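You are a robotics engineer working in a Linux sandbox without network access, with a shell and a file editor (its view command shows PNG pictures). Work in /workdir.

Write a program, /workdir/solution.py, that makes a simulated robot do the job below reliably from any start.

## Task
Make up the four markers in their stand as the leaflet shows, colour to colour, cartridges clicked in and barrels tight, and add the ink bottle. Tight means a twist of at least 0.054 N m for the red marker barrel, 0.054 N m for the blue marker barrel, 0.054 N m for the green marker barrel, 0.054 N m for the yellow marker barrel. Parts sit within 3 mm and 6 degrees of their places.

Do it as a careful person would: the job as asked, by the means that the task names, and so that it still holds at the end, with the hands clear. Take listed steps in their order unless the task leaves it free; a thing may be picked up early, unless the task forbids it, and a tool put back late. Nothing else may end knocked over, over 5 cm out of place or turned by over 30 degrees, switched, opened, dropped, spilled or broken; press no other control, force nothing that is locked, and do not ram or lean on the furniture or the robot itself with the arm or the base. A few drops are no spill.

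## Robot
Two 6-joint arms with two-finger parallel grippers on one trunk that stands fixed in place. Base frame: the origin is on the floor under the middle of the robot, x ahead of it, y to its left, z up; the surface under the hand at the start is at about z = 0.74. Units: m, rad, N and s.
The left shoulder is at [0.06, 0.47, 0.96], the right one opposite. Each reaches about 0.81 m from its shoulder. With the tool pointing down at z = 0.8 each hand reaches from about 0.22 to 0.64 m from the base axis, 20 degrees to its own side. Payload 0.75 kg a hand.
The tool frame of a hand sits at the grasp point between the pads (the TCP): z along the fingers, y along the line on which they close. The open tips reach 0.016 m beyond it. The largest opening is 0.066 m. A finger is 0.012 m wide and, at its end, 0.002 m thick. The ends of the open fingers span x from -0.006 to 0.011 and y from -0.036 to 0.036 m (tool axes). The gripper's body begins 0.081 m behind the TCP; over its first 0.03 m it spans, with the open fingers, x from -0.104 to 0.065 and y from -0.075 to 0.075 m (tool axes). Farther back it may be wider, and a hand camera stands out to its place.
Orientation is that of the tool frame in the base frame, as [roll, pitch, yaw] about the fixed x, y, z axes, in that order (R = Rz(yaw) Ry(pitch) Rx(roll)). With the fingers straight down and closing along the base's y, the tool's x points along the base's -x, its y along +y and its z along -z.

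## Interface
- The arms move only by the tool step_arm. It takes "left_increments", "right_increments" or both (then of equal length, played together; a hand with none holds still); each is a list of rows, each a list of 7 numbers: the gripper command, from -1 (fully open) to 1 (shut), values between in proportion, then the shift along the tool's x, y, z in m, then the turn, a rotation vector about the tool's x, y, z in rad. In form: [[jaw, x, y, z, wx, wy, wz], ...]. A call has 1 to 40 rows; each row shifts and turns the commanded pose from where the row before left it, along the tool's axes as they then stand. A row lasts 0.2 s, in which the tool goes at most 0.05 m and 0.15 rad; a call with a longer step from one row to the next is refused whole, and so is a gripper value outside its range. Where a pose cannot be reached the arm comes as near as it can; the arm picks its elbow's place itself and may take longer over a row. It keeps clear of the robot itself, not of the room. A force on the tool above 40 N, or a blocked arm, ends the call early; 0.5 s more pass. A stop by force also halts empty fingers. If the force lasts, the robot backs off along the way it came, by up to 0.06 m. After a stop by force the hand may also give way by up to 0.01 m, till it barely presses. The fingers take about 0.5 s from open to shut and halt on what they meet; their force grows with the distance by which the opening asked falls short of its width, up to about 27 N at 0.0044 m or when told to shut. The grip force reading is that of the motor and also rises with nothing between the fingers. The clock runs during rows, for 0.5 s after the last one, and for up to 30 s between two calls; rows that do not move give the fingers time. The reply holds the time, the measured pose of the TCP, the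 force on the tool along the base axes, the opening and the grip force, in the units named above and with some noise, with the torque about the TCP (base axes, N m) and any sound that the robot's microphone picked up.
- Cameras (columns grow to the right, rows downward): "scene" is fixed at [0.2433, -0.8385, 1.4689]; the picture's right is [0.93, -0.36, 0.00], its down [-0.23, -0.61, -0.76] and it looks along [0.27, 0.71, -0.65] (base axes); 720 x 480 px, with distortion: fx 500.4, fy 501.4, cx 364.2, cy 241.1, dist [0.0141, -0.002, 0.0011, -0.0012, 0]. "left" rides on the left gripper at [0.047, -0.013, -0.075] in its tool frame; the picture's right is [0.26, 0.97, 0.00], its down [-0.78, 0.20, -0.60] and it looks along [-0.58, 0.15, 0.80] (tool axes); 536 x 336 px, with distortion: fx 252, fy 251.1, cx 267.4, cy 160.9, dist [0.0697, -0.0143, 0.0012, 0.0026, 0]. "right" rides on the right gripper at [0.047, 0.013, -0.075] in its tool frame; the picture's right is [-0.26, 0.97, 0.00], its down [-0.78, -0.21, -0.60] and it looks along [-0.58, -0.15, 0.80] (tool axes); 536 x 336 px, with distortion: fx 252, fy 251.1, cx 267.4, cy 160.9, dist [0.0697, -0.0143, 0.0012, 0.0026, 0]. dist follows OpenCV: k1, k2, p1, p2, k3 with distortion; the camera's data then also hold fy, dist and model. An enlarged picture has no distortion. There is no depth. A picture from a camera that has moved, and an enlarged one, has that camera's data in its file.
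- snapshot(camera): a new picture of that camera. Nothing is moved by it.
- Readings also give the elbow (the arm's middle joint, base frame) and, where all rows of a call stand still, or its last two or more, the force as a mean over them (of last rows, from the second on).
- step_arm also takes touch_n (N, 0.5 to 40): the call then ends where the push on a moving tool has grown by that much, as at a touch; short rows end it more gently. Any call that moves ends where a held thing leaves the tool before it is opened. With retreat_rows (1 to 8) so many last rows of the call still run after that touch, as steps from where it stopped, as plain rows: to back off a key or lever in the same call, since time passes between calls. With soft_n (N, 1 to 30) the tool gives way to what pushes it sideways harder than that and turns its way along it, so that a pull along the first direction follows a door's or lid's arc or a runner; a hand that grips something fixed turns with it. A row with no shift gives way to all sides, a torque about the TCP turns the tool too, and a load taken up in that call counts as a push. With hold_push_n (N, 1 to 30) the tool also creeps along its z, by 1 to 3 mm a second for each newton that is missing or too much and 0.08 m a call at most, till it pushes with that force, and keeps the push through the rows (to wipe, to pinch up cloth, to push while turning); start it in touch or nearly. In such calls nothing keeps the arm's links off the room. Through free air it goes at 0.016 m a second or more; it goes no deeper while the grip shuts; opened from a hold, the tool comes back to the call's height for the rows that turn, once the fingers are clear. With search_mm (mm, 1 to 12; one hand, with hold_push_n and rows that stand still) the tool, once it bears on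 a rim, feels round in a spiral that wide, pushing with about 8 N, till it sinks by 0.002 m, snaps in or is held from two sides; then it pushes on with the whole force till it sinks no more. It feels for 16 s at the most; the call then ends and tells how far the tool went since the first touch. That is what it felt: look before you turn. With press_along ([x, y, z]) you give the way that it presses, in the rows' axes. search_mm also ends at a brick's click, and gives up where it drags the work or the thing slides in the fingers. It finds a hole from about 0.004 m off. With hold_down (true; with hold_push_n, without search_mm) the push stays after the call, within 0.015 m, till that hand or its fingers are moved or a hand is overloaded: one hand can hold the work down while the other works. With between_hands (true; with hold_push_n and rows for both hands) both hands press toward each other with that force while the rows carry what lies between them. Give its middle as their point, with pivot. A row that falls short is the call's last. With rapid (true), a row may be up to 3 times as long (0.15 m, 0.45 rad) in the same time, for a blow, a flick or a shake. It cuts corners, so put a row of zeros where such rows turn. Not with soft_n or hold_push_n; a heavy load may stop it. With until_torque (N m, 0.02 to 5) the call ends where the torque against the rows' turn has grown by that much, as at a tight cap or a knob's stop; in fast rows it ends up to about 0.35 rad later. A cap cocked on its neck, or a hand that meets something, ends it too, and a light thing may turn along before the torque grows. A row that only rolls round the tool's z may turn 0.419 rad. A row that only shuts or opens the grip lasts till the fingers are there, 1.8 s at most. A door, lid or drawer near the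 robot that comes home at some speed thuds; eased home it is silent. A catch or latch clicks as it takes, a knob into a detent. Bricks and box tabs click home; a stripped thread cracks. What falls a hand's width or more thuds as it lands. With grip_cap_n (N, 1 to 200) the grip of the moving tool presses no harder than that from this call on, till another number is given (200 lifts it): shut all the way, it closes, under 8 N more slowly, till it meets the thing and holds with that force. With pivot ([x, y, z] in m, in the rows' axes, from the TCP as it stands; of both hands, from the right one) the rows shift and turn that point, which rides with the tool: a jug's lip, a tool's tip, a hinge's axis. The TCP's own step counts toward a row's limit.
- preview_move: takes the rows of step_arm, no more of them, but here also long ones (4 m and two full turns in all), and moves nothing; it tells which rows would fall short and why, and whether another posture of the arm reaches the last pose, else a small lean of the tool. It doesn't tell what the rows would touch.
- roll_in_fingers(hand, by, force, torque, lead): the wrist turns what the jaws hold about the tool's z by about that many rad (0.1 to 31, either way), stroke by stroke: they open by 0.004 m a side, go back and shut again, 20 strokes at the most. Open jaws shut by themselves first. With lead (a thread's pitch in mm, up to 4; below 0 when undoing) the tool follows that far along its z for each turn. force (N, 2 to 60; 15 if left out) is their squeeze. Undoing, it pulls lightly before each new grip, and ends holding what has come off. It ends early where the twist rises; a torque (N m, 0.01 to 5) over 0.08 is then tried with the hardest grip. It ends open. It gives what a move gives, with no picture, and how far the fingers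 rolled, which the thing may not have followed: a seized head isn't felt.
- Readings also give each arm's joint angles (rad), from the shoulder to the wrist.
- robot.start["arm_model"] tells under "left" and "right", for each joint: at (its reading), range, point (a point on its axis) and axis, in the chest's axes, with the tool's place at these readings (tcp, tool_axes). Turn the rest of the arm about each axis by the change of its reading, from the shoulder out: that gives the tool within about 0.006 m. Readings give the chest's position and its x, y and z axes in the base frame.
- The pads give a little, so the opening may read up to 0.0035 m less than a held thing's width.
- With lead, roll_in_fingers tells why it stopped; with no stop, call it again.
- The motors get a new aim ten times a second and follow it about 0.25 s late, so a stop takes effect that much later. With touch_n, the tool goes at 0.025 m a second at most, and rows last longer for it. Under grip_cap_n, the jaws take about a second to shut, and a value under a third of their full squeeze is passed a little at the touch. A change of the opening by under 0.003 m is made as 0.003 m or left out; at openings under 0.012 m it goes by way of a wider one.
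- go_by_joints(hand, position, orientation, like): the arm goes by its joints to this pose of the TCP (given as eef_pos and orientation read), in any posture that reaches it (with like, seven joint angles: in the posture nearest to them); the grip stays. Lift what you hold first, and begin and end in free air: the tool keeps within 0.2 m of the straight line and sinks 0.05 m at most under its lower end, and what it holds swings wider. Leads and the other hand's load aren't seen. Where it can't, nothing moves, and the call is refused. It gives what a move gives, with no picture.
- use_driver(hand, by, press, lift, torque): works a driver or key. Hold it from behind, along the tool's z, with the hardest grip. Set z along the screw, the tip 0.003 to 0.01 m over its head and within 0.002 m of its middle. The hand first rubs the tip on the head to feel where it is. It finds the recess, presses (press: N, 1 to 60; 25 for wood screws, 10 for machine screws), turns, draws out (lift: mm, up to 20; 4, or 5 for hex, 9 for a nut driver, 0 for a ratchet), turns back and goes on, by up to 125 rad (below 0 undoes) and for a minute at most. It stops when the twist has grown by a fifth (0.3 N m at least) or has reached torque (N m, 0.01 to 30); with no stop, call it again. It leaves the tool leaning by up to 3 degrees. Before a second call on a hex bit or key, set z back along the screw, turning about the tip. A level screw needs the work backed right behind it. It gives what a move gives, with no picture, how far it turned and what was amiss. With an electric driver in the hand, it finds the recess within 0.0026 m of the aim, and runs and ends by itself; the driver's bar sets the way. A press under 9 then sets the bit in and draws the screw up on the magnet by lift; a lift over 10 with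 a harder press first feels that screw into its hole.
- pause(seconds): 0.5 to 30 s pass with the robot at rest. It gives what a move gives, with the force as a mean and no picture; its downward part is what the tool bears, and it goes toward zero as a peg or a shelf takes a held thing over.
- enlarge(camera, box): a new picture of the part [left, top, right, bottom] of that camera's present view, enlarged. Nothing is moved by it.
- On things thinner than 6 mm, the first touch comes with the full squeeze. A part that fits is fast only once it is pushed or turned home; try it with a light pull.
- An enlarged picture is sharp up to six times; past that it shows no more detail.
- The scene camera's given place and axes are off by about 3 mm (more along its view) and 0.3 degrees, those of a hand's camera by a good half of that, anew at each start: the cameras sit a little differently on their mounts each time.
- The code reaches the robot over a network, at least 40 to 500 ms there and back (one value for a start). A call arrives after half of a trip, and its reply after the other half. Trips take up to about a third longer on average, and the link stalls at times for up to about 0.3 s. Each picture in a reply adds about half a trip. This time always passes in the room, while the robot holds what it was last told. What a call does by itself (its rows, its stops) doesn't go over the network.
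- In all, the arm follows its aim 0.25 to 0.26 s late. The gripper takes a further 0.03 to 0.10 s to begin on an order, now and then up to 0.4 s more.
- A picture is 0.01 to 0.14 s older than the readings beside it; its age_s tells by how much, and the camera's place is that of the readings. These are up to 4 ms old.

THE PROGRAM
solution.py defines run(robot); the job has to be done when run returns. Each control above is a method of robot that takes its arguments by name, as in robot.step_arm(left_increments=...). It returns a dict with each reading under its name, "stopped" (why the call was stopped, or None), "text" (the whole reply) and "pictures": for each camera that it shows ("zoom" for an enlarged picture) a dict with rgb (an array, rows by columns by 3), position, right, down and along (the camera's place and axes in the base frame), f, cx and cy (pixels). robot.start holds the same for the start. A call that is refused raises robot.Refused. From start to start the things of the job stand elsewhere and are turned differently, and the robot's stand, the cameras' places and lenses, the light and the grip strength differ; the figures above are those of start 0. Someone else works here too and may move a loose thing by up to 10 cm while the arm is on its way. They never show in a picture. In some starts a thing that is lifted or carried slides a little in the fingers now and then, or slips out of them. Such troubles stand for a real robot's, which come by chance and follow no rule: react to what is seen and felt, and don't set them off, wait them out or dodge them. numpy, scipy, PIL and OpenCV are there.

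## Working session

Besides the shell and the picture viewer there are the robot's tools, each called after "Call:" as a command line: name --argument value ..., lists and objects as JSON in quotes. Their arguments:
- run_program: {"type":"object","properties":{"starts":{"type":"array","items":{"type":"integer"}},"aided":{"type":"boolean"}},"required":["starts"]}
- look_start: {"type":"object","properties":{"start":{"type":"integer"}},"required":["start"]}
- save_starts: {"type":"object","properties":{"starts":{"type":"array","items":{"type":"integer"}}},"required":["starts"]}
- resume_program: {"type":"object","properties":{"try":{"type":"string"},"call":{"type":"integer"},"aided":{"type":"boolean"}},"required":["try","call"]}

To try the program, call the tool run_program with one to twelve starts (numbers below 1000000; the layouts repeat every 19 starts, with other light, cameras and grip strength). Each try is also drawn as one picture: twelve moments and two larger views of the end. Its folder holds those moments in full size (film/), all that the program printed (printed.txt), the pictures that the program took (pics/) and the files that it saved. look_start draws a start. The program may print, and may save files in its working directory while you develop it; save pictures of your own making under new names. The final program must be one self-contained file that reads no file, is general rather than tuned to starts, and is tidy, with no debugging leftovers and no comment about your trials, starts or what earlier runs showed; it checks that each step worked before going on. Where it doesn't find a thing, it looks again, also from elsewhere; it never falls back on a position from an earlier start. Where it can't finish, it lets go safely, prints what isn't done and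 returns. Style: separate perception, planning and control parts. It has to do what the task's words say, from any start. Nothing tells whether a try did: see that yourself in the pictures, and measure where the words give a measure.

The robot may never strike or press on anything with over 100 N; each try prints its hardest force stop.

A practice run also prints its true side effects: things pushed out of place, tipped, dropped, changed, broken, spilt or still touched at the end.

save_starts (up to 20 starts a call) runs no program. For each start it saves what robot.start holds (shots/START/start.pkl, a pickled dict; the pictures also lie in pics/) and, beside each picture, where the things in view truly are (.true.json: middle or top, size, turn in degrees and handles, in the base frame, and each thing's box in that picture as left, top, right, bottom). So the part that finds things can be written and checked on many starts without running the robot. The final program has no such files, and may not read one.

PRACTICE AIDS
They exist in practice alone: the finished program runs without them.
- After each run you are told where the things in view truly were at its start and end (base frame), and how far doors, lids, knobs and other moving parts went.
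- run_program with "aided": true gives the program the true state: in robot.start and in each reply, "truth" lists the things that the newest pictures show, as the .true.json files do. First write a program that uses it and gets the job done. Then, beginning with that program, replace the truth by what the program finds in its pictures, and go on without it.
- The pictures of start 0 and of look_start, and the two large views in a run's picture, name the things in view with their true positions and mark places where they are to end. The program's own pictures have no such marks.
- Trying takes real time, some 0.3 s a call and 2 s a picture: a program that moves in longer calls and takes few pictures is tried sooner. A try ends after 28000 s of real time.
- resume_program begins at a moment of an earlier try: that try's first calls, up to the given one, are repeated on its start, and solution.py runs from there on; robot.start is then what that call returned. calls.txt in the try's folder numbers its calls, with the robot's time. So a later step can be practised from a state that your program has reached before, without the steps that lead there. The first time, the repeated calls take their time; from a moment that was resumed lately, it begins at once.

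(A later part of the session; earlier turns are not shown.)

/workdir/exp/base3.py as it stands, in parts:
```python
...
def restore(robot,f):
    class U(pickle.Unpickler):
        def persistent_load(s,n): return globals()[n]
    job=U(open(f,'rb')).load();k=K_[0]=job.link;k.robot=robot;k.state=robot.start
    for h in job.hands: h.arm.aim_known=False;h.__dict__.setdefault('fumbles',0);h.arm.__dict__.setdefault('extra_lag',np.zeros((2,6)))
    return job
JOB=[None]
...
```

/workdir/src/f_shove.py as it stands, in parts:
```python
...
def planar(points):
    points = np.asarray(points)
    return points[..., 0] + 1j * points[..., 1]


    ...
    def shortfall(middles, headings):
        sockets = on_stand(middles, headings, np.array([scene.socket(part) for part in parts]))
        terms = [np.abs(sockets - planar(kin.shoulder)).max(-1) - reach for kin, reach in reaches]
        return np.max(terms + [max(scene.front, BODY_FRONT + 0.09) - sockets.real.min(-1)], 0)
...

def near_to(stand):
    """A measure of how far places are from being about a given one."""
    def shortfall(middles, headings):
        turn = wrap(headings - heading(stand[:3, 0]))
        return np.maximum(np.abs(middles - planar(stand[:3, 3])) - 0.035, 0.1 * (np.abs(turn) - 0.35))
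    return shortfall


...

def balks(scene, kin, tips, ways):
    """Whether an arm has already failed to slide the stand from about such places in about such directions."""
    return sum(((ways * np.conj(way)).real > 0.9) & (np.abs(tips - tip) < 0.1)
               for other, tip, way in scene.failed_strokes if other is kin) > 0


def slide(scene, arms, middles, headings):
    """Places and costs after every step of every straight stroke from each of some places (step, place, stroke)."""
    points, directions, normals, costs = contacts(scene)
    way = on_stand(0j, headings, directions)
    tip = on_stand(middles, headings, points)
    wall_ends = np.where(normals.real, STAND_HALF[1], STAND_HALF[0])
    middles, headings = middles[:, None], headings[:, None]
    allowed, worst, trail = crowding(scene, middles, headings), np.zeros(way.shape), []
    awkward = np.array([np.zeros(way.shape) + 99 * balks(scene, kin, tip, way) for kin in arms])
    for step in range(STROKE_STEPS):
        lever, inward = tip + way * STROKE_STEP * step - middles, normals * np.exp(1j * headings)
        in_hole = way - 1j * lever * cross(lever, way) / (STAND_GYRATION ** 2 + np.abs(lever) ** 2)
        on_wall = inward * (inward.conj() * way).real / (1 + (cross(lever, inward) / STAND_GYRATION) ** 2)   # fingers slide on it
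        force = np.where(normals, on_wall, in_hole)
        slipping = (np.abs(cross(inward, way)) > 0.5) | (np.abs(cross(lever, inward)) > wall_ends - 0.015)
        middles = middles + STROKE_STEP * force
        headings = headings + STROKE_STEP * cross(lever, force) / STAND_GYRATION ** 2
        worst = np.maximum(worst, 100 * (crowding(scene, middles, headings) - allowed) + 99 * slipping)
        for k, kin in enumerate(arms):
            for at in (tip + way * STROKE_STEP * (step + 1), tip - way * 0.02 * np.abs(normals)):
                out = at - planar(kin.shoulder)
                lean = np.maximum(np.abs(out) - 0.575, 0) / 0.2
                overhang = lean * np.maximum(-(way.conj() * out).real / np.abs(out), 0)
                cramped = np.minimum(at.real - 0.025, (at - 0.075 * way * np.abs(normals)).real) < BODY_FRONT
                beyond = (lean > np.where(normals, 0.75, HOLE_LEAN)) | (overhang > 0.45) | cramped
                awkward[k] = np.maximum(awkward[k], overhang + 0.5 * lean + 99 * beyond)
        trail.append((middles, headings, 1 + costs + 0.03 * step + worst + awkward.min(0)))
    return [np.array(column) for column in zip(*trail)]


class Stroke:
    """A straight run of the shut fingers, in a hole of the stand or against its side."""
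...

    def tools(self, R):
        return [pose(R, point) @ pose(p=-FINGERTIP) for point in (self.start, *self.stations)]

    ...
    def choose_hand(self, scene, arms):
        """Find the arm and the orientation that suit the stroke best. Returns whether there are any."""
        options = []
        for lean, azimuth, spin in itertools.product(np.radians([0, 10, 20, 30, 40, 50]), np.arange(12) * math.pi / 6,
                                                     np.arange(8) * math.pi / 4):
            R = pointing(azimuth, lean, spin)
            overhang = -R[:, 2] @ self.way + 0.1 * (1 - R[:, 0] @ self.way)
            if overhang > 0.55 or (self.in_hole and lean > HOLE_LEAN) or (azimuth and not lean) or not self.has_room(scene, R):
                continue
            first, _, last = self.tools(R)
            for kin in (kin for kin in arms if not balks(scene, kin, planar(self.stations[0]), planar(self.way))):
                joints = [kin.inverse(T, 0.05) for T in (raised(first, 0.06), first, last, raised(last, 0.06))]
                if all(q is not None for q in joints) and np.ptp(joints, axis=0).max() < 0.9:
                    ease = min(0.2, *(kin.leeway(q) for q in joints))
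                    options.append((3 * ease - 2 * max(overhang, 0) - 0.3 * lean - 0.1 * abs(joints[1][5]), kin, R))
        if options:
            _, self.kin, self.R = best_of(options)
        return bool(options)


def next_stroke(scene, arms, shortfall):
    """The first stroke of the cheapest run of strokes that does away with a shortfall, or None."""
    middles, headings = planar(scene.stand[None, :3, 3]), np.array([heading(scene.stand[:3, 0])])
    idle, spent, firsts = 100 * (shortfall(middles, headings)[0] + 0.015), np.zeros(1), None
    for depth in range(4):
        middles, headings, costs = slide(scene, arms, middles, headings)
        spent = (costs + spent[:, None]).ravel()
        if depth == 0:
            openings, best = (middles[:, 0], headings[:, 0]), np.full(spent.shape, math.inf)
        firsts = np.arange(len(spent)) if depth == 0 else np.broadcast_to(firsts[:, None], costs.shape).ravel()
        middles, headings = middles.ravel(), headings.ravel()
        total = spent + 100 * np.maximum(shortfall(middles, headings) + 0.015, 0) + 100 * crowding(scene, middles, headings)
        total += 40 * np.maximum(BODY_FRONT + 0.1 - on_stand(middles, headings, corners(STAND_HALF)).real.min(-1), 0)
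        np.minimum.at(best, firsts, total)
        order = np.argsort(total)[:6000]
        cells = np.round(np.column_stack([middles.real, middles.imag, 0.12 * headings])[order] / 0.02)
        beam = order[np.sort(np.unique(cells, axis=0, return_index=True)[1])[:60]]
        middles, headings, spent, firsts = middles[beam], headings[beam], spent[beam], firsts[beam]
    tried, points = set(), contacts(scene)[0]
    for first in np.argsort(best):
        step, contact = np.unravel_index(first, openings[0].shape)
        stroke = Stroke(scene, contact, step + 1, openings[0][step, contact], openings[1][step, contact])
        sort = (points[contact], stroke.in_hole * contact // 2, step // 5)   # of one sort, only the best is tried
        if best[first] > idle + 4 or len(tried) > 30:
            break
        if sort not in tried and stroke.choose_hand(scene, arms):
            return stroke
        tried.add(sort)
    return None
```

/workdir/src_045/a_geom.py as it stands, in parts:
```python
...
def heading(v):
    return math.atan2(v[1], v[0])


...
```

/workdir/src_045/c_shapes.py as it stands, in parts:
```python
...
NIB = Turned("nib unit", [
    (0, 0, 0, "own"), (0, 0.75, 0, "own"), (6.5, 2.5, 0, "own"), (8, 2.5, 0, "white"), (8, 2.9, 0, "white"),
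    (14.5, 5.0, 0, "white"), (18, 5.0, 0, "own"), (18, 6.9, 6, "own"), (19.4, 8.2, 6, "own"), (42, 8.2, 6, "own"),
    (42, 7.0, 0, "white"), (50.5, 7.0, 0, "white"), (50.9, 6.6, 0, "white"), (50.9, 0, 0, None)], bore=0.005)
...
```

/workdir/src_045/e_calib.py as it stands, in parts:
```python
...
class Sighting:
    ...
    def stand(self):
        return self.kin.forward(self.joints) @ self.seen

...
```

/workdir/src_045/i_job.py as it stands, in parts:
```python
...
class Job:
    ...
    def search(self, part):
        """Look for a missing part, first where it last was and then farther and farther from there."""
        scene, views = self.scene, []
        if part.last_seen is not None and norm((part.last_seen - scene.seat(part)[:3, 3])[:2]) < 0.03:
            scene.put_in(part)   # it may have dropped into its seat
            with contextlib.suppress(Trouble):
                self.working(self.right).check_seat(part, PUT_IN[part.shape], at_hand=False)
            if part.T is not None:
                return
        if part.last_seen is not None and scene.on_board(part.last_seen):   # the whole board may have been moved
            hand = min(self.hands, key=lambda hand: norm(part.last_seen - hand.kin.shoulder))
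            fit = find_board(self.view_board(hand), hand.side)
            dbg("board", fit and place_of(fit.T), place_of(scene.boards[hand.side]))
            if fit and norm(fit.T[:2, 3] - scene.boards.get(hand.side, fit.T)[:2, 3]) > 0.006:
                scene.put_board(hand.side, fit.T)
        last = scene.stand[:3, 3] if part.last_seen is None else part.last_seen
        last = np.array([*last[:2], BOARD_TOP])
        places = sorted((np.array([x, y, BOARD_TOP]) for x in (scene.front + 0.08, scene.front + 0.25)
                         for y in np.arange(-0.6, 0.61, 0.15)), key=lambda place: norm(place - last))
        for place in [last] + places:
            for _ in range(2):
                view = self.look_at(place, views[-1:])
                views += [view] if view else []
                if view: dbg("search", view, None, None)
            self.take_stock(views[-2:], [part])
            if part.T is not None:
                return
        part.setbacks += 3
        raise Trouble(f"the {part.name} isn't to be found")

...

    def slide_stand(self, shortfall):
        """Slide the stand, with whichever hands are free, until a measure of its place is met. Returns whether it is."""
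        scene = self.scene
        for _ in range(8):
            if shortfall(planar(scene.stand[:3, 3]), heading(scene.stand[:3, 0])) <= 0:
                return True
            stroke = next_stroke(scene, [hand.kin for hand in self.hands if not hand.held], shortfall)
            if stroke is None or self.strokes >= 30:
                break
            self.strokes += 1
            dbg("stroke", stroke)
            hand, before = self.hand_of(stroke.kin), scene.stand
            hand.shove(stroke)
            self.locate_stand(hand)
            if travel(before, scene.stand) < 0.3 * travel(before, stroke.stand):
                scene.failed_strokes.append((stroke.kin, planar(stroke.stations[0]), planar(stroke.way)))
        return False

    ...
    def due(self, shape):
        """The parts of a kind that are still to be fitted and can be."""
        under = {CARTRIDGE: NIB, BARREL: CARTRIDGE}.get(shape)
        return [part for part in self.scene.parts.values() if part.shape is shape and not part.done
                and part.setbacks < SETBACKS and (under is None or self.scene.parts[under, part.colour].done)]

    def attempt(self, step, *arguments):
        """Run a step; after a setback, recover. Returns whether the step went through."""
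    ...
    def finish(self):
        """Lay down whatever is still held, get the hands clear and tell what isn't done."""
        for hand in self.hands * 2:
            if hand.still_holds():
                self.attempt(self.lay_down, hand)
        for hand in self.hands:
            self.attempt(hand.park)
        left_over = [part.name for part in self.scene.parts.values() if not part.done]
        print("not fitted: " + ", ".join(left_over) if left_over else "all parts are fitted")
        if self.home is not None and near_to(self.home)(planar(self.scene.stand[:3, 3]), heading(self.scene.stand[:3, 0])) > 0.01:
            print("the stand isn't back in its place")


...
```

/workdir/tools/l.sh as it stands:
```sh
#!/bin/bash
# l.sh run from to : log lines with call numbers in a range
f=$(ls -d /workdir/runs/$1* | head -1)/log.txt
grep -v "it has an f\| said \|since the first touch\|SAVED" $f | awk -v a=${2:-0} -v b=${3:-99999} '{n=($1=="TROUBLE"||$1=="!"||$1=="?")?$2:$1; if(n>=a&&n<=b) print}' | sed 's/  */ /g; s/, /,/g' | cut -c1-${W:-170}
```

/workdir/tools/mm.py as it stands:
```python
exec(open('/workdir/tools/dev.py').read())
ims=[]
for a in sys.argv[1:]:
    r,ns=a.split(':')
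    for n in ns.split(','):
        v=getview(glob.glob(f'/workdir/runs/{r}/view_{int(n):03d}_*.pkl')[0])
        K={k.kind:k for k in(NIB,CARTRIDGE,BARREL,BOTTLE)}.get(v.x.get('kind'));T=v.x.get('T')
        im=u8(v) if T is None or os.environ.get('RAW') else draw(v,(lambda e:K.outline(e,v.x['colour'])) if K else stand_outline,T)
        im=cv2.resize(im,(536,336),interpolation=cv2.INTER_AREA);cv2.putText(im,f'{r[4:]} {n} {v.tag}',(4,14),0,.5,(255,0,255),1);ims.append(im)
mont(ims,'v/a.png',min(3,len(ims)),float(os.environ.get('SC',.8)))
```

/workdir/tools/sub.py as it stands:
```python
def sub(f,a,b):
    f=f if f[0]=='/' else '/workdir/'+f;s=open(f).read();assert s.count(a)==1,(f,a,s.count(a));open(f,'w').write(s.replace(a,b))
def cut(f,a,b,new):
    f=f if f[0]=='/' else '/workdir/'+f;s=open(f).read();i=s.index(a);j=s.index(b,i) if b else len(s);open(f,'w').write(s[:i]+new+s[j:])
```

```bash
cd /workdir; python3 - <<'EOF'
exec(open('/workdir/tools/sub.py').read())
f='src/f_shove.py'
cut(f,'''def balks(''','''def slide(''','''def balks(barred, kin, tips, ways):
    """Whether strokes of an arm from some places in some directions are like barred ones (arm, place, direction, radius)."""
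    return sum(((ways * np.conj(way)).real > 0.9) & (np.abs(tips - tip) < radius)
               for other, tip, way, radius in barred if other is kin) > 0


''')
sub(f,'def slide(scene, arms, middles, headings):','def slide(scene, arms, middles, headings, barred):')
sub(f,'99 * balks(scene, kin, tip, way)','99 * balks(barred, kin, tip, way)')
sub(f,'''not balks(scene, kin, planar(self.stations[0]), planar(self.way))''','''not balks(scene.failed_strokes, kin, planar(self.stations[0]), planar(self.way))''')
sub(f,'''    def tools(self, R):''','''    def bar(self, kin, radius):
        return kin, planar(self.stations[0]), planar(self.way), radius

    def tools(self, R):''')
sub(f,'''def next_stroke(scene, arms, shortfall):
    """The first stroke of the cheapest run of strokes that does away with a shortfall, or None."""''','''def opening_strokes(scene, arms, shortfall, barred):
    """The first stroke of the cheapest run of strokes that does away with a shortfall, and the first half of it."""''')
sub(f,'slide(scene, arms, middles, headings)\n','slide(scene, arms, middles, headings, barred)\n')
cut(f,'''    tried, points = set()''',None,'''    last, contact = np.unravel_index(np.argmin(best), openings[0].shape)
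    steps = [] if best.min() > idle + 4 else [last] + [last // 2] * int(last > 4)
    return [Stroke(scene, contact, step + 1, openings[0][step, contact], openings[1][step, contact]) for step in steps]


def next_stroke(scene, arms, shortfall):
    """The best stroke toward doing away with a shortfall that an arm has room for, or None."""
    barred = list(scene.failed_strokes)
    for _ in range(15):
        strokes = opening_strokes(scene, arms, shortfall, barred)
        if not strokes:
            break
        for stroke in strokes:
            if stroke.choose_hand(scene, arms):
                return stroke
        barred += [strokes[0].bar(kin, 0.045) for kin in arms]
    return None
''')
sub('src/i_job.py','''scene.failed_strokes.append((stroke.kin, planar(stroke.stations[0]), planar(stroke.way)))''','''scene.failed_strokes.append(stroke.bar(stroke.kin, 0.1))''')
EOF
(SEED=0 python3 tools/t15.py 1 7 11 5 6 10 17 12 > /tmp/a.txt &  SEED=1 python3 tools/t15.py 1 7 11 5 6 10 17 12 > /tmp/b.txt; wait); cat /tmp/a.txt /tmp/b.txt
```

```text
1 Lside88/30 Rred50/10 Lside88/20 || |b| Rside150/30 Rside25/30 13.1
7 Rside138/0 Rrec100/20 Rside50/10 || Rside138/30 Lside50/40 Rside50/30 |b| 23.9
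11 Rside38/30 Lred175/20 Lside38/10 || Rside38/20 Lside175/20 Lside50/20 Rrec50/10 |b| 17.6
5 Rrec150/10 Lside138/30 Rrec138/20 Lrec37/10 Rred150/20 Rside62/10 || Rside175/40 Rrec162/20 Rside75/30 |b| 16.9
6 Rred150/10 Lside150/30 || |b| Rside100/40 Rside88/40 9.6
10 Lrec100/10 || |b| Rside13/20 Rside13/20 Rside12/30 Rside12/30 Lside50/20 Lside75/20 Rside100/40 Lside112/40 MANY 28.7
17 Lred88/0 Lside162/20 || |b| Rside100/30 Rside25/30 Rside25/20 Lside62/30 Lside25/20 Lside25/20 Rside88/30 Rside25/30 MANY 26.8
12 Rred162/10 Rside112/10 || Rside175/40 Rside63/30 Rside138/40 |b| 10.9
1 Lside88/30 Lside100/50 Rrec25/20 || |b| Rside162/50 12.1
7 Rside138/0 Rrec100/20 Rside50/10 || Rside138/20 |b| 9.6
11 Rside38/30 Lred150/20 Lred88/10 || Lside175/20 Rrec38/20 |b| 10.8
5 Rrec150/10 Lside63/30 Lside50/40 Lrec13/0 Rred13/10 || Rside138/30 Rrec112/20 |b| 16.8
6 Rred150/10 Lside150/30 || |b| Rside138/30 Lside138/20 Rside75/40 10.9
10 Lrec100/10 || |b| Rside25/30 Lside62/30 6.8
17 Lred88/0 Lside162/20 || |b| Rside125/30 Rside50/40 9.4
12 Rred162/10 Rside100/10 || Rside88/40 Rside138/30 Rside38/20 |b| 9.5
```

```bash
cd /workdir; python3 - <<'EOF'
exec(open('/workdir/tools/sub.py').read())
f='src/f_shove.py'
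sub(f,'''        middles, headings, spent, firsts = middles[beam], headings[beam], spent[beam], firsts[beam]
''','''        middles, headings, firsts = middles[beam], headings[beam], firsts[beam]
        spent = spent[beam] + 12 * np.maximum(shortfall(middles, headings), 0)   # gains are better made early
''')
EOF
(SEED=0 python3 tools/t15.py  > /tmp/a.txt &  SEED=1 python3 tools/t15.py  > /tmp/b.txt; wait); cat /tmp/a.txt /tmp/b.txt
```

```text
0 Rred138/20 || Lside100/20 Rside50/20 |b| 5.0
1 Lside88/30 Lside88/40 || |b| Rside162/30 11.0
2 Lred75/10 || Rrec50/20 |b| 2.6
3 Rred62/0 || |b| Rside50/40 3.2
4 Rrec138/10 || Lrec62/20 Rrec50/20 |b| 3.6
5 Rrec175/20 Rside175/20 || Lside175/40 Rrec150/20 Lside100/40 |b| 13.2
6 Rred150/10 Lside162/40 Rrec25/10 || |b| Rside175/30 Rside63/50 Lside138/20 13.3
7 Rside138/0 Rrec88/20 Rred75/10 || Rside138/20 Rside37/30 |b| 11.9
8 Lred88/10 || Rside63/40 Rrec25/20 |b| 3.9
9 || |b| 0.0
10 Lrec100/10 || |b| Lside62/20 Rside38/40 5.5
11 Rrec175/10 Rred175/20 Rrec112/0 || Rside75/30 Lside162/20 Lside50/20 |b| 13.8
12 Rside88/30 Rside175/0 || Rside175/30 Rside87/30 Rside125/20 |b| 13.1
13 Rrec112/20 || Rrec63/20 Rrec50/20 |b| 3.7
14 Lside138/20 || |b| Rside137/30 4.8
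15 Rside175/30 || Rside175/20 |b| 3.0
16 Rside163/30 || |b| Rside113/40 Lside75/20 Lside137/20 12.0
17 Lside113/30 Rred75/0 || |b| Rside125/30 Lside38/20 7.9
18 Lrec137/20 Rside100/10 || |b| Rside137/20 Rside50/30 7.6
0 Rred138/20 || Lside100/20 Rside50/20 |b| 5.1
1 Lside88/30 Lside88/30 Rrec38/20 || |b| Rside150/30 Rside38/40 14.3
2 Lred75/10 || Rrec50/20 Rside50/50 |b| 3.9
3 Rred62/0 || |b| Rside37/40 3.4
4 Rrec138/10 Lrec25/0 || Rrec150/20 |b| 4.1
5 Rrec175/20 Rside138/20 Rrec50/10 || Rside113/10 Lside125/30 Rrec75/20 |b| 12.1
6 Rred150/10 Lside162/30 || |b| Rside75/40 Rside75/40 Rside50/40 Lside25/20 14.7
7 Rside138/0 Rrec62/20 Rside38/10 || Rside138/30 Rside62/30 Rside25/30 Rside38/20 Rside25/20 Rside25/20 Rside12/30 Rside12/20 MANY |b| Rside25/40 Rside50/40 Rside13/20 Rside25/20 Rside13/20 Rside13/40 Rside12/20 Rside12/20 MANY 104.1
8 Lred88/10 || Rrec25/10 |b| 2.7
9 || |b| 0.0
10 Lrec100/10 || |b| Rside25/30 Lside63/10 8.4
11 Rrec175/10 Rred75/20 || Rrec150/20 Rside50/40 Rside50/50 Rrec112/20 |b| 15.2
12 Rside88/30 Rside175/0 || Rside175/30 Rside75/20 |b| 8.2
13 Rrec112/20 || Rrec63/20 Rrec38/20 |b| 3.9
14 Lside138/20 || |b| Rside125/40 5.0
15 Rside175/30 Rrec62/10 || Rside137/30 Rrec112/20 |b| 8.1
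16 Rside163/30 || |b| Rside150/20 3.8
17 Lside113/30 Rred75/10 || |b| Rside125/30 Rside62/40 8.0
18 Lrec137/20 Rside75/10 || |b| Rside125/20 Rside50/30 7.4
```

```bash
cd /workdir; tools/l.sh 045_start3 82 260 | head -90; echo; tools/l.sh 045_start8 84 200 | head -50
```

```text
 85 inspect v28 ([0.0,-0.3,1.0,0.9,-1.6,-0.4],0.94,141) ([0.322,0.278,0.756],-125.0,90)
85 pick blue nib unit L merit 2.2 tilt 20 open 35 208.8
 94 take l [0.8,-0.1,-0.1] lag [1,17,5,-1,-6,4] w 0.0349
 95 shut l [0.8,-0.1,-0.1] lag [1,17,5,-1,-6,4] w 0.0175
 96 lifted l [-2.0,1.8,-0.9] lag [2,-17,-2,-1,4,5] w 0.0175
 97 held v29 ([-0.4,0.0,0.5,1.5,0.2,-0.6],0.9,125) ([0.32,0.28,0.795],-125.0,90)
 99 held v30 ([0.0,0.1,0.0,-0.4,0.1,0.3],0.91,124) ([0.378,0.012,0.877],-7.0,32)
 103 meet v31 ([0.9,-0.9,-2.7,-1.2,-0.4,0.3],0.92,68) ([0.38,0.012,0.877],-7.0,32)
 105 meet v32 ([0.3,-0.2,-0.1,-0.1,-0.1,0.0],0.95,73) ([0.38,0.012,0.877],-7.0,32)
 113 received r [-1.3,-0.2,-1.2] lag [2,12,-5,1,2,6] w 0.0153
 116 held v33 ([-0.1,-1.6,-1.1,-1.4,-0.5,0.2],0.84,101) ([0.381,0.013,0.876],-7.0,31)
 119 stand v34 ([-0.3,0.5,0.4,-0.1,0.1,-0.3],0.99,187) 
 121 held v35 ([0.1,0.1,-0.1,0.2,-0.2,-0.0],0.84,105) ([0.388,-0.143,0.818],90.0,1)
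 123 stand v36 ([0.2,-0.7,-0.4,-0.2,-0.2,0.3],1.0,120) 
 134 probe r [1.1,0.5,11.3] lag [-1,45,6,5,-18,4] w 0.0153
 136 held v37 ([0.3,0.3,0.1,0.5,-0.6,0.5],0.84,104) ([0.389,-0.143,0.806],91.0,1)
 138 stand v38 ([-0.1,0.1,-0.4,-0.2,-0.2,0.0],1.0,107) 
 150 probe r [0.8,0.6,11.6] lag [0,33,13,4,-14,1] w 0.0153
 152 held v39 ([0.1,0.1,0.0,0.1,-0.2,0.1],0.83,103) ([0.389,-0.143,0.806],90.0,1)
 154 stand v40 ([0.2,-0.3,-0.3,-0.2,-0.1,-0.1],1.0,104) 
 166 probe r [1.2,0.2,11.2] lag [3,40,10,8,-15,3] w 0.0153
 168 held v41 ([0.2,0.1,0.1,0.2,-0.3,-0.1],0.87,111) ([0.388,-0.143,0.805],90.0,0)
 170 stand v42 ([-0.1,0.0,-0.9,-0.3,0.0,-0.1],1.0,102) 
 184 probe r [1.5,0.8,11.9] lag [0,37,9,5,-19,4] w 0.0153
 186 held v43 ([0.0,0.3,0.0,0.4,-0.1,0.1],0.88,112) ([0.388,-0.143,0.804],90.0,1)
 188 stand v44 ([0.1,0.1,-0.6,-0.2,-0.1,0.1],1.0,99) 
 197 probe r [0.2,1.1,11.5] lag [-3,43,10,-1,-18,3] w 0.0153
 199 held v45 ([0.4,0.1,0.1,0.1,-0.6,-0.1],0.85,109) ([0.389,-0.144,0.805],90.0,0)
 201 stand v46 ([-0.2,-0.2,-0.8,-0.2,-0.0,-0.0],1.0,100) 
 215 probe r [1.1,0.6,11.6] lag [-2,36,15,1,-21,6] w 0.0153
 217 held v47 ([0.1,0.1,0.0,0.2,-0.3,-0.1],0.87,112) ([0.388,-0.144,0.806],90.0,1)
 219 stand v48 ([0.2,0.2,-0.7,-0.2,-0.1,0.1],1.0,103) 
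 231 probe r [2.2,1.7,11.7] lag [1,40,15,5,-22,5] w 0.0153
 233 held v49 ([0.0,0.1,0.0,0.2,-0.1,0.2],0.88,113) ([0.388,-0.143,0.805],90.0,1)
 235 stand v50 ([-0.2,0.1,-0.3,-0.2,-0.2,0.1],1.0,102) 
 244 probe r [-0.2,-0.1,2.4] lag [1,19,11,-2,-8,2] w 0.0153
 249 stand v51 ([0.2,0.1,-0.4,-0.1,-0.2,0.0],0.98,198) 
 250 seat v52 ([-0.5,-0.1,-0.9,0.5,-0.0,-0.8],0.92,84) ([0.0,-0.0,-0.5],0.0,0)
250 done blue nib unit ([0.0,-0.0,-0.5],0.0,0) 397.7 cpu 41
 254 inspect v53 ([0.8,-0.1,0.6,2.4,-0.5,-0.6],0.93,148) ([0.444,0.258,0.756],-108.0,90)
254 pick red nib unit L merit 2.1 tilt 10 open 35 409.4

 86 inspect v28 ([0.2,-0.8,0.1,1.3,-0.2,0.6],0.95,140) ([0.439,0.285,0.756],-103.0,90)
86 pick red nib unit L merit 2.2 tilt 20 open 35 218.1
 93 take l [-0.5,-0.5,-0.4] lag [1,20,9,-2,-2,-4] w 0.0348
 94 shut l [-0.6,-0.6,-0.8] lag [0,19,8,-1,-1,1] w 0.0175
 95 lifted l [1.5,-0.3,-0.5] lag [1,-23,-6,0,6,3] w 0.0175
 96 held v29 ([1.3,0.6,0.5,0.7,-1.2,-0.7],0.93,126) ([0.44,0.284,0.796],-104.0,90)
 98 held v30 ([-0.1,-0.1,-0.1,0.8,0.0,-0.0],0.84,115) ([0.367,0.019,0.878],-2.0,34)
 102 meet v31 ([0.8,-1.5,-0.1,-1.4,0.4,0.1],0.74,50) ([0.368,0.018,0.878],-2.0,34)
 104 meet v32 ([-0.1,-0.3,0.2,-0.1,0.1,0.0],0.77,55) ([0.368,0.018,0.878],-2.0,34)
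 110 received r [-0.1,0.8,0.3] lag [3,17,7,5,-1,-2] w 0.0151
 113 held v33 ([-1.9,1.2,-1.3,0.4,-0.5,-0.1],0.78,94) ([0.367,0.018,0.876],-2.0,35)
 116 stand v34 ([-0.1,0.2,0.1,0.0,-0.1,-0.1],1.0,129) 
 118 held v35 ([-0.0,-0.1,-0.2,-0.2,-0.2,0.1],0.79,96) ([0.348,0.017,0.817],-43.0,1)
 120 stand v36 ([0.2,0.0,0.0,-0.0,-0.2,-0.1],1.0,89) 
 132 probe r [1.0,3.2,11.2] lag [1,35,12,-6,-6,-2] w 0.0151
 134 held v37 ([1.1,-0.5,0.2,-0.7,-1.5,0.0],0.82,102) ([0.349,0.016,0.804],-43.0,1)
 136 stand v38 ([-0.1,-0.3,0.1,-0.1,-0.1,-0.0],1.0,86) 
 147 probe r [1.5,2.4,11.3] lag [4,33,15,-4,2,-2] w 0.0151
 149 held v39 ([1.1,-0.2,0.2,-0.3,-1.7,-0.1],0.82,103) ([0.347,0.015,0.805],-43.0,1)
 151 stand v40 ([-0.1,0.0,-0.2,-0.1,-0.2,-0.0],1.0,78) 
 162 probe r [0.8,1.5,11.8] lag [4,36,12,-9,-7,-2] w 0.0151
 164 held v41 ([0.6,-0.3,0.1,-0.5,-0.8,0.0],0.83,105) ([0.349,0.015,0.804],-43.0,0)
 166 stand v42 ([-0.0,-0.1,0.1,-0.1,-0.2,-0.0],1.0,77) 
 176 probe r [0.3,1.3,11.4] lag [5,34,9,-1,-10,-4] w 0.0151
 178 held v43 ([1.3,0.1,0.2,0.2,-1.8,-0.3],0.87,113) ([0.347,0.015,0.803],-43.0,1)
 180 stand v44 ([-0.1,0.0,0.1,-0.0,-0.1,0.1],1.0,85) 
 194 probe r [1.0,2.0,11.5] lag [4,33,9,-6,-2,-3] w 0.0151
 196 held v45 ([0.4,-0.0,0.1,-0.1,-0.7,-0.0],0.85,112) ([0.346,0.014,0.803],-42.0,0)
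 198 stand v46 ([0.1,-0.1,0.2,-0.0,-0.2,-0.1],1.0,80) 
```

```bash
cd /workdir; python3 - <<'EOF'
exec(open('/workdir/tools/sub.py').read())
f='src/f_shove.py'
sub(f,'''def near_to(stand):
    """A measure of how far places are from being about a given one."""''','''def near_to(stand, distance=0.044, angle=0.47):
    """A measure of how far places are from being within a distance and an angle of a given one."""''')
sub(f,'''- 0.035, 0.1 * (np.abs(turn) - 0.35))''','''- distance, 0.1 * (np.abs(turn) - angle))''')
f='src/i_job.py'
sub(f,'''    def slide_stand(self, shortfall):''','''    def slide_stand(self, shortfall, strokes=8):''')
sub(f,'''        for _ in range(8):
            if shortfall(''','''        for _ in range(strokes):
            if shortfall(''')
sub(f,'''        for _ in range(2):
            if self.attempt(self.slide_stand, near_to(self.home)):
                break
''','''        for goal in (near_to(self.home, 0.03, 0.3), near_to(self.home), near_to(self.home)):
            self.attempt(self.slide_stand, goal, 3)
''')
sub(f,'''        """Slide the stand, with whichever hands are free, until a measure of its place is met. Returns whether it is."""''','''        """Slide the stand, with whichever hands are free, until a measure of its place is met."""''')
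sub(f,'''<= 0:
                return True
            stroke''','''<= 0:
                break
            stroke''')
sub(f,'''stroke.bar(stroke.kin, 0.1))
        return False
''','''stroke.bar(stroke.kin, 0.1))
''')
sub(f,'''heading(self.scene.stand[:3, 0])) > 0.01:''','''heading(self.scene.stand[:3, 0])) > 0.005:''')
EOF
cat > exp/g3.py <<'EOF'
def run(robot):
    QUIET.clear()
    job=JOB[0]=restore(robot,'/workdir/runs/045_start3/state_survey.pkl');sc=job.scene
    for _ in range(5):
        if job.due(NIB): job.attempt(job.advance,job.due(NIB))
EOF
tools/b.sh exp/base3.py exp/g3.py; grep -n SAVED runs/045_start3/log.txt | head -2; grep -n SAVED runs/045_start8/log.txt | head -2; grep -n "SOCKET_APOTHEM *[,=]\|^NIB\b\|NIB_POINT *[,=]" -A3 src/c_shapes.py | head -30
```

```text
16:SAVED survey call 61 147.0
61:SAVED blue_nib_unit call 250 397.7
15:SAVED survey call 60 150.4
57:SAVED red_nib_unit call 234 420.2
9:SOCKET_APOTHEM = 0.0086
10-RECESS_X, RECESS_RADIUS = 0.106, 0.0188
11-LABEL_Y, LABEL_HALF = -0.029, (0.016, 0.008)
12-
--
27:                middle, half = np.array([x, 0, -0.0004]) + out * SOCKET_APOTHEM, np.cross(EZ, out) * 0.0035
28-                outline.add_line(middle - half, middle + half, -out, "shade", 0.002, 0.3, tag=f"socket{k}")
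29-    if "bottle" not in filled:
30-        out = ring(30)
--
122:NIB = Turned("nib unit", [
123-    (0, 0, 0, "own"), (0, 0.75, 0, "own"), (6.5, 2.5, 0, "own"), (8, 2.5, 0, "white"), (8, 2.9, 0, "white"),
124-    (14.5, 5.0, 0, "white"), (18, 5.0, 0, "own"), (18, 6.9, 6, "own"), (19.4, 8.2, 6, "own"), (42, 8.2, 6, "own"),
125-    (42, 7.0, 0, "white"), (50.5, 7.0, 0, "white"), (50.9, 6.6, 0, "white"), (50.9, 0, 0, None)], bore=0.005)
126:NIB_POINT = 0.018   # how far the point stands out from the six-sided body
127-CARTRIDGE = Turned("ink cartridge", [
128-    (0, 0, 0, "white"), (0, 4.0, 0, "white"), (0.8, 4.7, 0, "white"), (12, 4.7, 0, "own"), (61, 4.7, 0, "own"),
129-    (62, 3.8, 0, "own"), (62, 0, 0, None)])
```

Call:
resume_program --try "045_start3" --call 61 --aided true

```text
start 3: the program ran to its end; ended at 362 s after 137 calls; force stops 0; side effects: none; picture: runs/046_start3/film.png
truly, at the start (base frame, m): marker stand middle [0.475, -0.081, 0.76], turned 23.0 degrees; red nib unit middle [0.444, 0.258, 0.756], turned -108.0 degrees; blue nib unit middle [0.322, 0.278, 0.756], turned -125.0 degrees; green nib unit middle [0.308, 0.227, 0.756], turned 117.0 degrees; yellow nib unit middle [0.366, 0.273, 0.756], turned 64.0 degrees; ink bottle middle [0.423, -0.452, 0.779], turned 129.0 degrees; red ink cartridge middle [0.511, 0.274, 0.779], turned -90.0 degrees; red marker barrel middle [0.457, -0.377, 0.789], turned -84.0 degrees; blue ink cartridge middle [0.511, 0.39, 0.779], turned -90.0 degrees; blue marker barrel middle [0.447, -0.288, 0.789], turned -84.0 degrees; green ink cartridge middle [0.511, 0.216, 0.779], turned -90.0 degrees; green marker barrel middle [0.363, -0.297, 0.789], turned -84.0 degrees; yellow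 ink cartridge middle [0.511, 0.332, 0.779], turned -90.0 degrees; yellow marker barrel middle [0.372, -0.386, 0.789], turned -84.0 degrees; parts board middle [0.456, 0.305, 0.753], turned -90.0 degrees; parts board middle [0.469, -0.356, 0.752], turned -84.0 degrees
truly, at the end (base frame, m): marker stand middle [0.434, -0.12, 0.76], turned 30.0 degrees; red nib unit middle [0.344, -0.172, 0.775], turned 30.0 degrees; blue nib unit middle [0.389, -0.146, 0.775], turned 90.0 degrees; green nib unit middle [0.308, 0.227, 0.756], turned 117.0 degrees; yellow nib unit middle [0.366, 0.273, 0.756], turned 64.0 degrees; ink bottle middle [0.423, -0.452, 0.779], turned 129.0 degrees; red ink cartridge middle [0.511, 0.274, 0.779], turned -90.0 degrees; red marker barrel middle [0.457, -0.377, 0.789], turned -84.0 degrees; blue ink cartridge middle [0.511, 0.39, 0.779], turned -90.0 degrees; blue marker barrel middle [0.447, -0.288, 0.789], turned -84.0 degrees; green ink cartridge middle [0.511, 0.216, 0.779], turned -90.0 degrees; green marker barrel middle [0.363, -0.297, 0.789], turned -84.0 degrees; yellow ink cartridge middle [0.511, 0.332, 0.779], turned -90.0 degrees; yellow marker barrel middle [0.372, -0.386, 0.789], turned -84.0 degrees; parts board middle [0.469, -0.356, 0.752], turned -84.0 degrees; parts board middle [0.456, 0.305, 0.753], turned -90.0 degrees
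```

```bash
cd /workdir; grep -E "lower|probe|done|stand v|held" runs/046_start3/log.txt | cut -c1-110
```

```text
  95 lower l [0.1, -0.5, 7.0] lag [1, 20, 5, 2, 2, 2] w 0.0349
  96 lower l [-0.3, -0.5, 4.3] lag [0, 20, 4, 1, 4, 1] w 0.0349
  97 lower l [-1.4, 0.2, 1.5] lag [-1, 17, 5, 0, -2, 0] w 0.0349
  98 lower l [-2.2, 0.9, 0.2] lag [-2, 17, 3, 0, -6, 0] w 0.0349
  101 held v29 ([0.6, -0.2, 0.6, 1.5, -0.4, -0.3], 0.85, 118) ([0.32, 0.279, 0.795], -125.0, 90)
  103 held v30 ([-0.0, 0.0, 0.1, -0.4, 0.2, 0.3], 0.9, 121) ([0.378, 0.01, 0.877], -7.0, 32)
  116 held v33 ([0.3, -1.3, -0.8, -0.9, -0.6, 0.1], 0.81, 99) ([0.38, 0.012, 0.877], -7.0, 31)
  119 stand v34 ([-0.3, 0.2, 0.6, -0.0, 0.1, -0.3], 1.0, 180) 
  121 held v35 ([0.1, 0.0, 0.1, 0.1, 0.1, -0.1], 0.86, 107) ([0.388, -0.143, 0.818], 89.0, 1)
  123 stand v36 ([-0.0, -0.9, -0.6, -0.2, -0.2, 0.3], 1.0, 113) 
  125 lower r [-0.5, -1.1, 17.8] lag [-1, 18, 7, -3, -2, 1] w 0.0153
  126 lower r [-0.5, -1.6, 16.7] lag [-1, 18, 7, -3, -6, 3] w 0.0153
  127 lower r [0.5, -0.3, 15.1] lag [0, 18, 7, -3, -2, 6] w 0.0153
  128 lower r [0.6, -0.1, 14.2] lag [1, 20, 8, -4, -4, 9] w 0.0153
  129 lower r [1.3, -0.1, 12.4] lag [1, 21, 9, -1, -4, -1] w 0.0153
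  130 lower r [0.6, -0.2, 10.3] lag [1, 21, 5, 0, 1, -1] w 0.0153
  131 lower r [0.5, -0.2, 8.7] lag [1, 23, 6, 1, -1, -3] w 0.0153
  132 lower r [0.6, -0.5, 8.3] lag [2, 26, 7, 3, -5, -4] w 0.0153
  133 lower r [0.8, -1.2, 7.7] lag [3, 29, 8, 4, -10, 4] w 0.0153
  134 lower r [0.3, -1.3, 0.8] lag [4, 20, 9, 5, -7, 2] w 0.0153
  134 probe r [0.3, -1.3, 3.8] lag [4, 20, 9, 5, -7, 2] w 0.0153
  139 stand v37 ([-0.3, -0.9, -1.4, -0.3, -0.2, 0.0], 0.99, 223) 
140 done blue nib unit ([0.0, -0.0, -0.5], 0.0, 0) 278.0 cpu 7
  150 lower l [-0.2, -2.0, 6.7] lag [1, 15, 14, -5, -12, 3] w 0.0346
  151 lower l [-1.0, -1.3, 5.0] lag [0, 15, 11, -7, -9, 6] w 0.0346
  152 lower l [0.1, -0.9, 4.3] lag [-2, 17, 10, -3, -7, 6] w 0.0346
  153 lower l [-0.2, -0.3, 2.4] lag [-2, 21, 6, -4, -4, 8] w 0.0346
  154 lower l [-0.1, 0.7, -0.3] lag [0, 20, 6, -5, -6, 10] w 0.0346
  157 held v40 ([-1.0, 0.5, 0.4, 1.6, 0.5, -0.3], 0.89, 123) ([0.444, 0.259, 0.796], -108.0, 90)
  159 held v41 ([-0.0, 0.1, -0.0, 0.4, -0.1, -0.2], 0.87, 123) ([0.368, 0.014, 0.874], -23.0, 26)
  174 held v44 ([-0.1, -0.4, -0.2, 0.9, 0.5, 0.4], 0.82, 99) ([0.368, 0.012, 0.873], -24.0, 26)
  177 stand v45 ([0.1, 0.8, 0.4, -0.1, -0.0, -0.1], 1.0, 308) 
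  179 held v46 ([-0.0, -0.1, 0.1, -0.1, -0.0, 0.0], 0.83, 100) ([0.345, -0.171, 0.817], 30.0, 1)
  181 stand v47 ([0.5, 0.1, -0.2, -0.1, 0.2, -0.0], 1.0, 259) 
  183 lower r [-0.3, -0.3, 20.5] lag [0, 17, 11, -7, -5, 9] w 0.0153
  184 lower r [-0.4, -0.6, 17.4] lag [0, 15, 11, -8, -6, 10] w 0.0153
  185 lower r [-0.1, 0.1, 14.8] lag [0, 15, 11, -8, -5, 10] w 0.0153
  186 lower r [0.2, -0.6, 12.4] lag [2, 15, 11, -10, -7, 13] w 0.0153
  187 lower r [0.6, -0.2, 10.3] lag [3, 16, 12, -11, -7, 15] w 0.0153
  188 lower r [0.6, -0.5, 8.8] lag [4, 19, 12, -12, -8, 18] w 0.0153
  189 lower r [0.3, -0.0, 6.1] lag [4, 18, 12, -10, -7, 12] w 0.0153
  190 lower r [-0.0, -0.1, 3.6] lag [3, 18, 11, -10, -7, 12] w 0.0153
  191 lower r [0.1, 0.1, 1.2] lag [3, 18, 12, -10, -7, 14] w 0.0153
  192 lower r [-0.0, -0.1, -0.3] lag [3, 19, 11, -10, -7, 14] w 0.0153
  192 probe r [-0.0, -0.1, 2.7] lag [3, 19, 11, -10, -7, 14] w 0.0153
  197 stand v48 ([-1.3, 0.3, 0.9, -0.1, 0.1, 0.1], 0.99, 334) 
```

```bash
cd /workdir; tools/l.sh 045_start15 285 400 | cut -c1-170; grep -h TROUBLE runs/045_start*/log.txt runs/044_start*/log.txt | cut -c1-150
```

```text
 295 take l [-0.5,0.1,-0.4] lag [-3,16,7,-5,0,1] w 0.0344
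 296 shut l [-0.3,0.5,-0.8] lag [-3,15,7,-3,0,1] w 0.0172
 297 lifted l [-1.3,-1.0,-1.2] lag [-3,-19,-4,6,4,-14] w 0.0172
 298 held v63 ([0.4,2.5,0.0,-0.6,-0.6,0.0],0.82,108) ([0.287,0.19,0.795],58.0,90)
 300 held v64 ([-0.1,0.4,-0.4,0.1,0.1,0.1],0.84,113) ([0.371,0.006,0.876],-34.0,28)
 304 meet v65 ([1.0,-0.8,-0.8,0.0,0.1,-0.0],0.05,4) ([0.372,0.005,0.877],-34.0,28)
 306 meet v66 ([-1.1,-1.0,3.8,-0.2,-0.2,-0.1],0.09,9) ([0.372,0.005,0.877],-34.0,28)
 312 received r [0.3,-2.0,-1.3] lag [0,19,-5,3,-4,0] w 0.0152
 315 held v67 ([-1.4,-2.8,3.4,-1.1,0.7,-1.2],0.89,105) ([0.375,0.007,0.876],-35.0,27)
TROUBLE 316 trouble the green nib unit can't be put in as it is held ['advance','deliver','insert','approach_seat']
 321 locate v68 ([0.5,-2.5,-0.8,0.2,-0.5,-0.2],0.99,287) (([0.366,-0.117,0.76],-106.0,0),array([ 0.3674,-0.1213,-1.8755]))
TROUBLE 321 trouble the green nib unit can't be handed over as it is held ['advance','deliver','receive']
 326 locate v69 ([0.2,-0.0,-0.7,0.3,-0.5,-0.0],0.99,284) (([0.366,-0.117,0.76],-106.0,0),array([ 0.3673,-0.1215,-1.8757]))
TROUBLE 326 trouble the green nib unit can't be handed over as it is held ['advance','deliver','receive']
 331 locate v70 ([0.0,-0.0,-0.7,0.3,-0.6,-0.0],0.99,276) (([0.366,-0.117,0.76],-106.0,0),array([ 0.3673,-0.1215,-1.8758]))
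 344 board [ 0.4698 -0.4772 -0.1693] [ 0.4787 -0.4786 -0.1611]
 348 stock green nib unit 0.57 [ 0.562 -0.459 0.759] lying [ 2. -6. 3.]
 351 inspect v73 ([3.8,-1.9,2.2,0.4,-0.3,1.2],0.89,142) ([0.56,-0.453,0.756],-76.0,90)
351 pick green nib unit R merit 1.7 tilt 20 open 35 671.2
 361 take r [0.0,-0.4,-1.7] lag [0,16,0,-15,-4,12] w 0.0348
 362 shut r [0.3,-1.0,-1.7] lag [0,16,1,-10,-3,10] w 0.0176
 363 lifted r [-2.3,1.1,-4.4] lag [-2,-25,0,-6,1,6] w 0.0176
 364 held v74 ([-1.4,-0.3,0.7,-0.5,1.1,0.3],0.8,106) ([0.559,-0.453,0.792],-74.0,91)
 366 held v75 ([0.8,-1.8,-0.0,-1.0,-1.8,29.9],0.89,100) ([0.369,-0.012,0.877],-16.0,34)
 368 held v76 ([-0.1,-0.1,0.1,-0.0,0.2,0.5],0.85,96) ([0.368,-0.014,0.878],-5.0,45)
 372 meet v77 ([-4.6,3.5,-0.2,-0.8,-0.3,-0.4],0.91,87) ([0.369,-0.014,0.879],-5.0,45)
 374 meet v78 ([-0.5,0.0,-0.4,-0.0,0.1,-0.0],0.79,79) ([0.369,-0.014,0.878],-5.0,45)
 378 received l [0.7,-0.6,-0.7] lag [-2,12,0,5,0,-7] w 0.0154
 381 held v79 ([0.4,0.9,0.2,0.8,-0.3,-1.9],0.81,95) ([0.369,-0.014,0.878],-5.0,45)
 384 stand v80 ([-3.1,0.7,0.7,0.2,-0.1,0.4],0.96,237) 
 386 held v81 ([0.1,-0.0,-0.0,-0.1,-0.1,0.1],0.74,88) ([0.364,-0.116,0.814],-105.0,0)
 388 stand v82 ([-0.4,-0.4,0.4,0.2,0.0,0.1],0.92,110) 
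TROUBLE 316 trouble the green nib unit can't be put in as it is held ['advance', 'deliver', 'insert', 'approach_seat']
TROUBLE 321 trouble the green nib unit can't be handed over as it is held ['advance', 'deliver', 'receive']
TROUBLE 326 trouble the green nib unit can't be handed over as it is held ['advance', 'deliver', 'receive']
TROUBLE 325 trouble there is no room to take the red nib unit ['advance', 'fetch']
TROUBLE 331 trouble there is no way to take the red nib unit ['advance', 'fetch']
TROUBLE 342 trouble there is no way to take the red nib unit ['advance', 'fetch']
TROUBLE 352 trouble there is no way to take the red nib unit ['advance', 'fetch']
TROUBLE 362 trouble there is no way to take the red nib unit ['advance', 'fetch']
TROUBLE 372 trouble there is no way to take the red nib unit ['advance', 'fetch']
TROUBLE 382 trouble there is no way to take the red nib unit ['advance', 'fetch']
TROUBLE 765 trouble no free way for the right arm ['advance', 'deliver', 'insert', 'insert', 'approach_seat', 'view_stand', 'go']
TROUBLE 894 trouble the green marker barrel didn't go in ['advance', 'deliver', 'insert', 'insert']
TROUBLE 1028 trouble the green marker barrel didn't go in ['advance', 'deliver', 'insert', 'insert']
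TROUBLE 1071 trouble the stand isn't where it was ['advance', 'deliver', 'insert', 'insert', 'approach_seat', 'view_stand', 'stand_in']
TROUBLE 1078 trouble the stand isn't where it was ['advance', 'deliver', 'insert', 'insert', 'approach_seat', 'view_stand', 'stand_in']
TROUBLE 1085 trouble the stand isn't where it was ['advance', 'deliver', 'insert', 'insert', 'approach_seat', 'view_stand', 'stand_in']
TROUBLE 355 trouble the left arm was stopped on its way ['advance', 'deliver', 'receive', 'go', 'swing']
TROUBLE 1147 trouble no free way for the right arm ['advance', 'deliver', 'insert', 'insert', 'approach_seat', 'view_stand', 'go']
TROUBLE 1053 trouble no free way for the right arm ['advance', 'deliver', 'insert', 'insert', 'approach_seat', 'view_stand', 'go']
TROUBLE 1176 trouble the yellow marker barrel didn't go in ['advance', 'deliver', 'insert', 'insert']
TROUBLE 1299 trouble the yellow marker barrel didn't go in ['advance', 'deliver', 'insert', 'insert']
TROUBLE 1467 trouble the yellow marker barrel didn't go in ['advance', 'deliver', 'insert', 'insert']
TROUBLE 1594 trouble the yellow marker barrel didn't go in ['advance', 'deliver', 'insert', 'insert']
TROUBLE 1731 trouble the yellow marker barrel didn't go in ['advance', 'deliver', 'insert', 'insert']
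TROUBLE 1768 trouble the fingers didn't get to the yellow marker barrel ['advance', 'fetch', 'take']
TROUBLE 1106 trouble no free way for the right arm ['advance', 'deliver', 'insert', 'insert', 'approach_seat', 'view_stand', 'go']
TROUBLE 1132 trouble no free way for the right arm ['advance', 'deliver', 'insert', 'insert', 'approach_seat', 'view_stand', 'go']
TROUBLE 323 trouble there is no way to take the red nib unit ['advance', 'fetch']
TROUBLE 919 trouble the green ink cartridge doesn't show in its seat ['advance', 'deliver', 'check_seat']
TROUBLE 929 trouble there is no way to take the green ink cartridge ['advance', 'fetch']
TROUBLE 938 trouble there is no way to take the green ink cartridge ['advance', 'fetch']
TROUBLE 947 trouble there is no way to take the green ink cartridge ['advance', 'fetch']
TROUBLE 956 trouble there is no way to take the green ink cartridge ['advance', 'fetch']
TROUBLE 965 trouble there is no way to take the green ink cartridge ['advance', 'fetch']
TROUBLE 974 trouble there is no way to take the green ink cartridge ['advance', 'fetch']
TROUBLE 1047 trouble no free way for the right arm ['advance', 'deliver', 'insert', 'insert', 'approach_seat', 'view_stand', 'go']
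TROUBLE 213 trouble the fingers didn't get to the red nib unit ['advance', 'fetch', 'take']
TROUBLE 266 trouble the green nib unit isn't in the fingers ['advance', 'fetch', 'check_held']
TROUBLE 1266 trouble no free way for the right arm ['advance', 'deliver', 'insert', 'insert', 'approach_seat', 'view_stand', 'go']
```

```bash
cd /workdir; python3 tools/mm.py 045_start15:64,65,66,67; grep -h " meet " runs/045_start*/log.txt | sed -E 's/.*\], (0\.[0-9]+|1\.0), ([0-9]+)\).*/\1/' | sort -n | tr '\n' ' '
```

```text
0.05 0.09 0.66 0.7 0.71 0.72 0.73 0.73 0.74 0.77 0.78 0.79 0.79 0.79 0.81 0.81 0.82 0.82 0.82 0.82 0.83 0.83 0.84 0.84 0.84 0.84 0.84 0.84 0.84 0.85 0.85 0.86 0.88 0.88 0.88 0.88 0.89 0.89 0.89 0.9 0.9 0.91 0.91 0.91 0.91 0.91 0.92 0.92 0.92 0.92 0.93 0.93 0.93 0.94 0.95 0.95 0.97 0.98 0.98 0.99 
```

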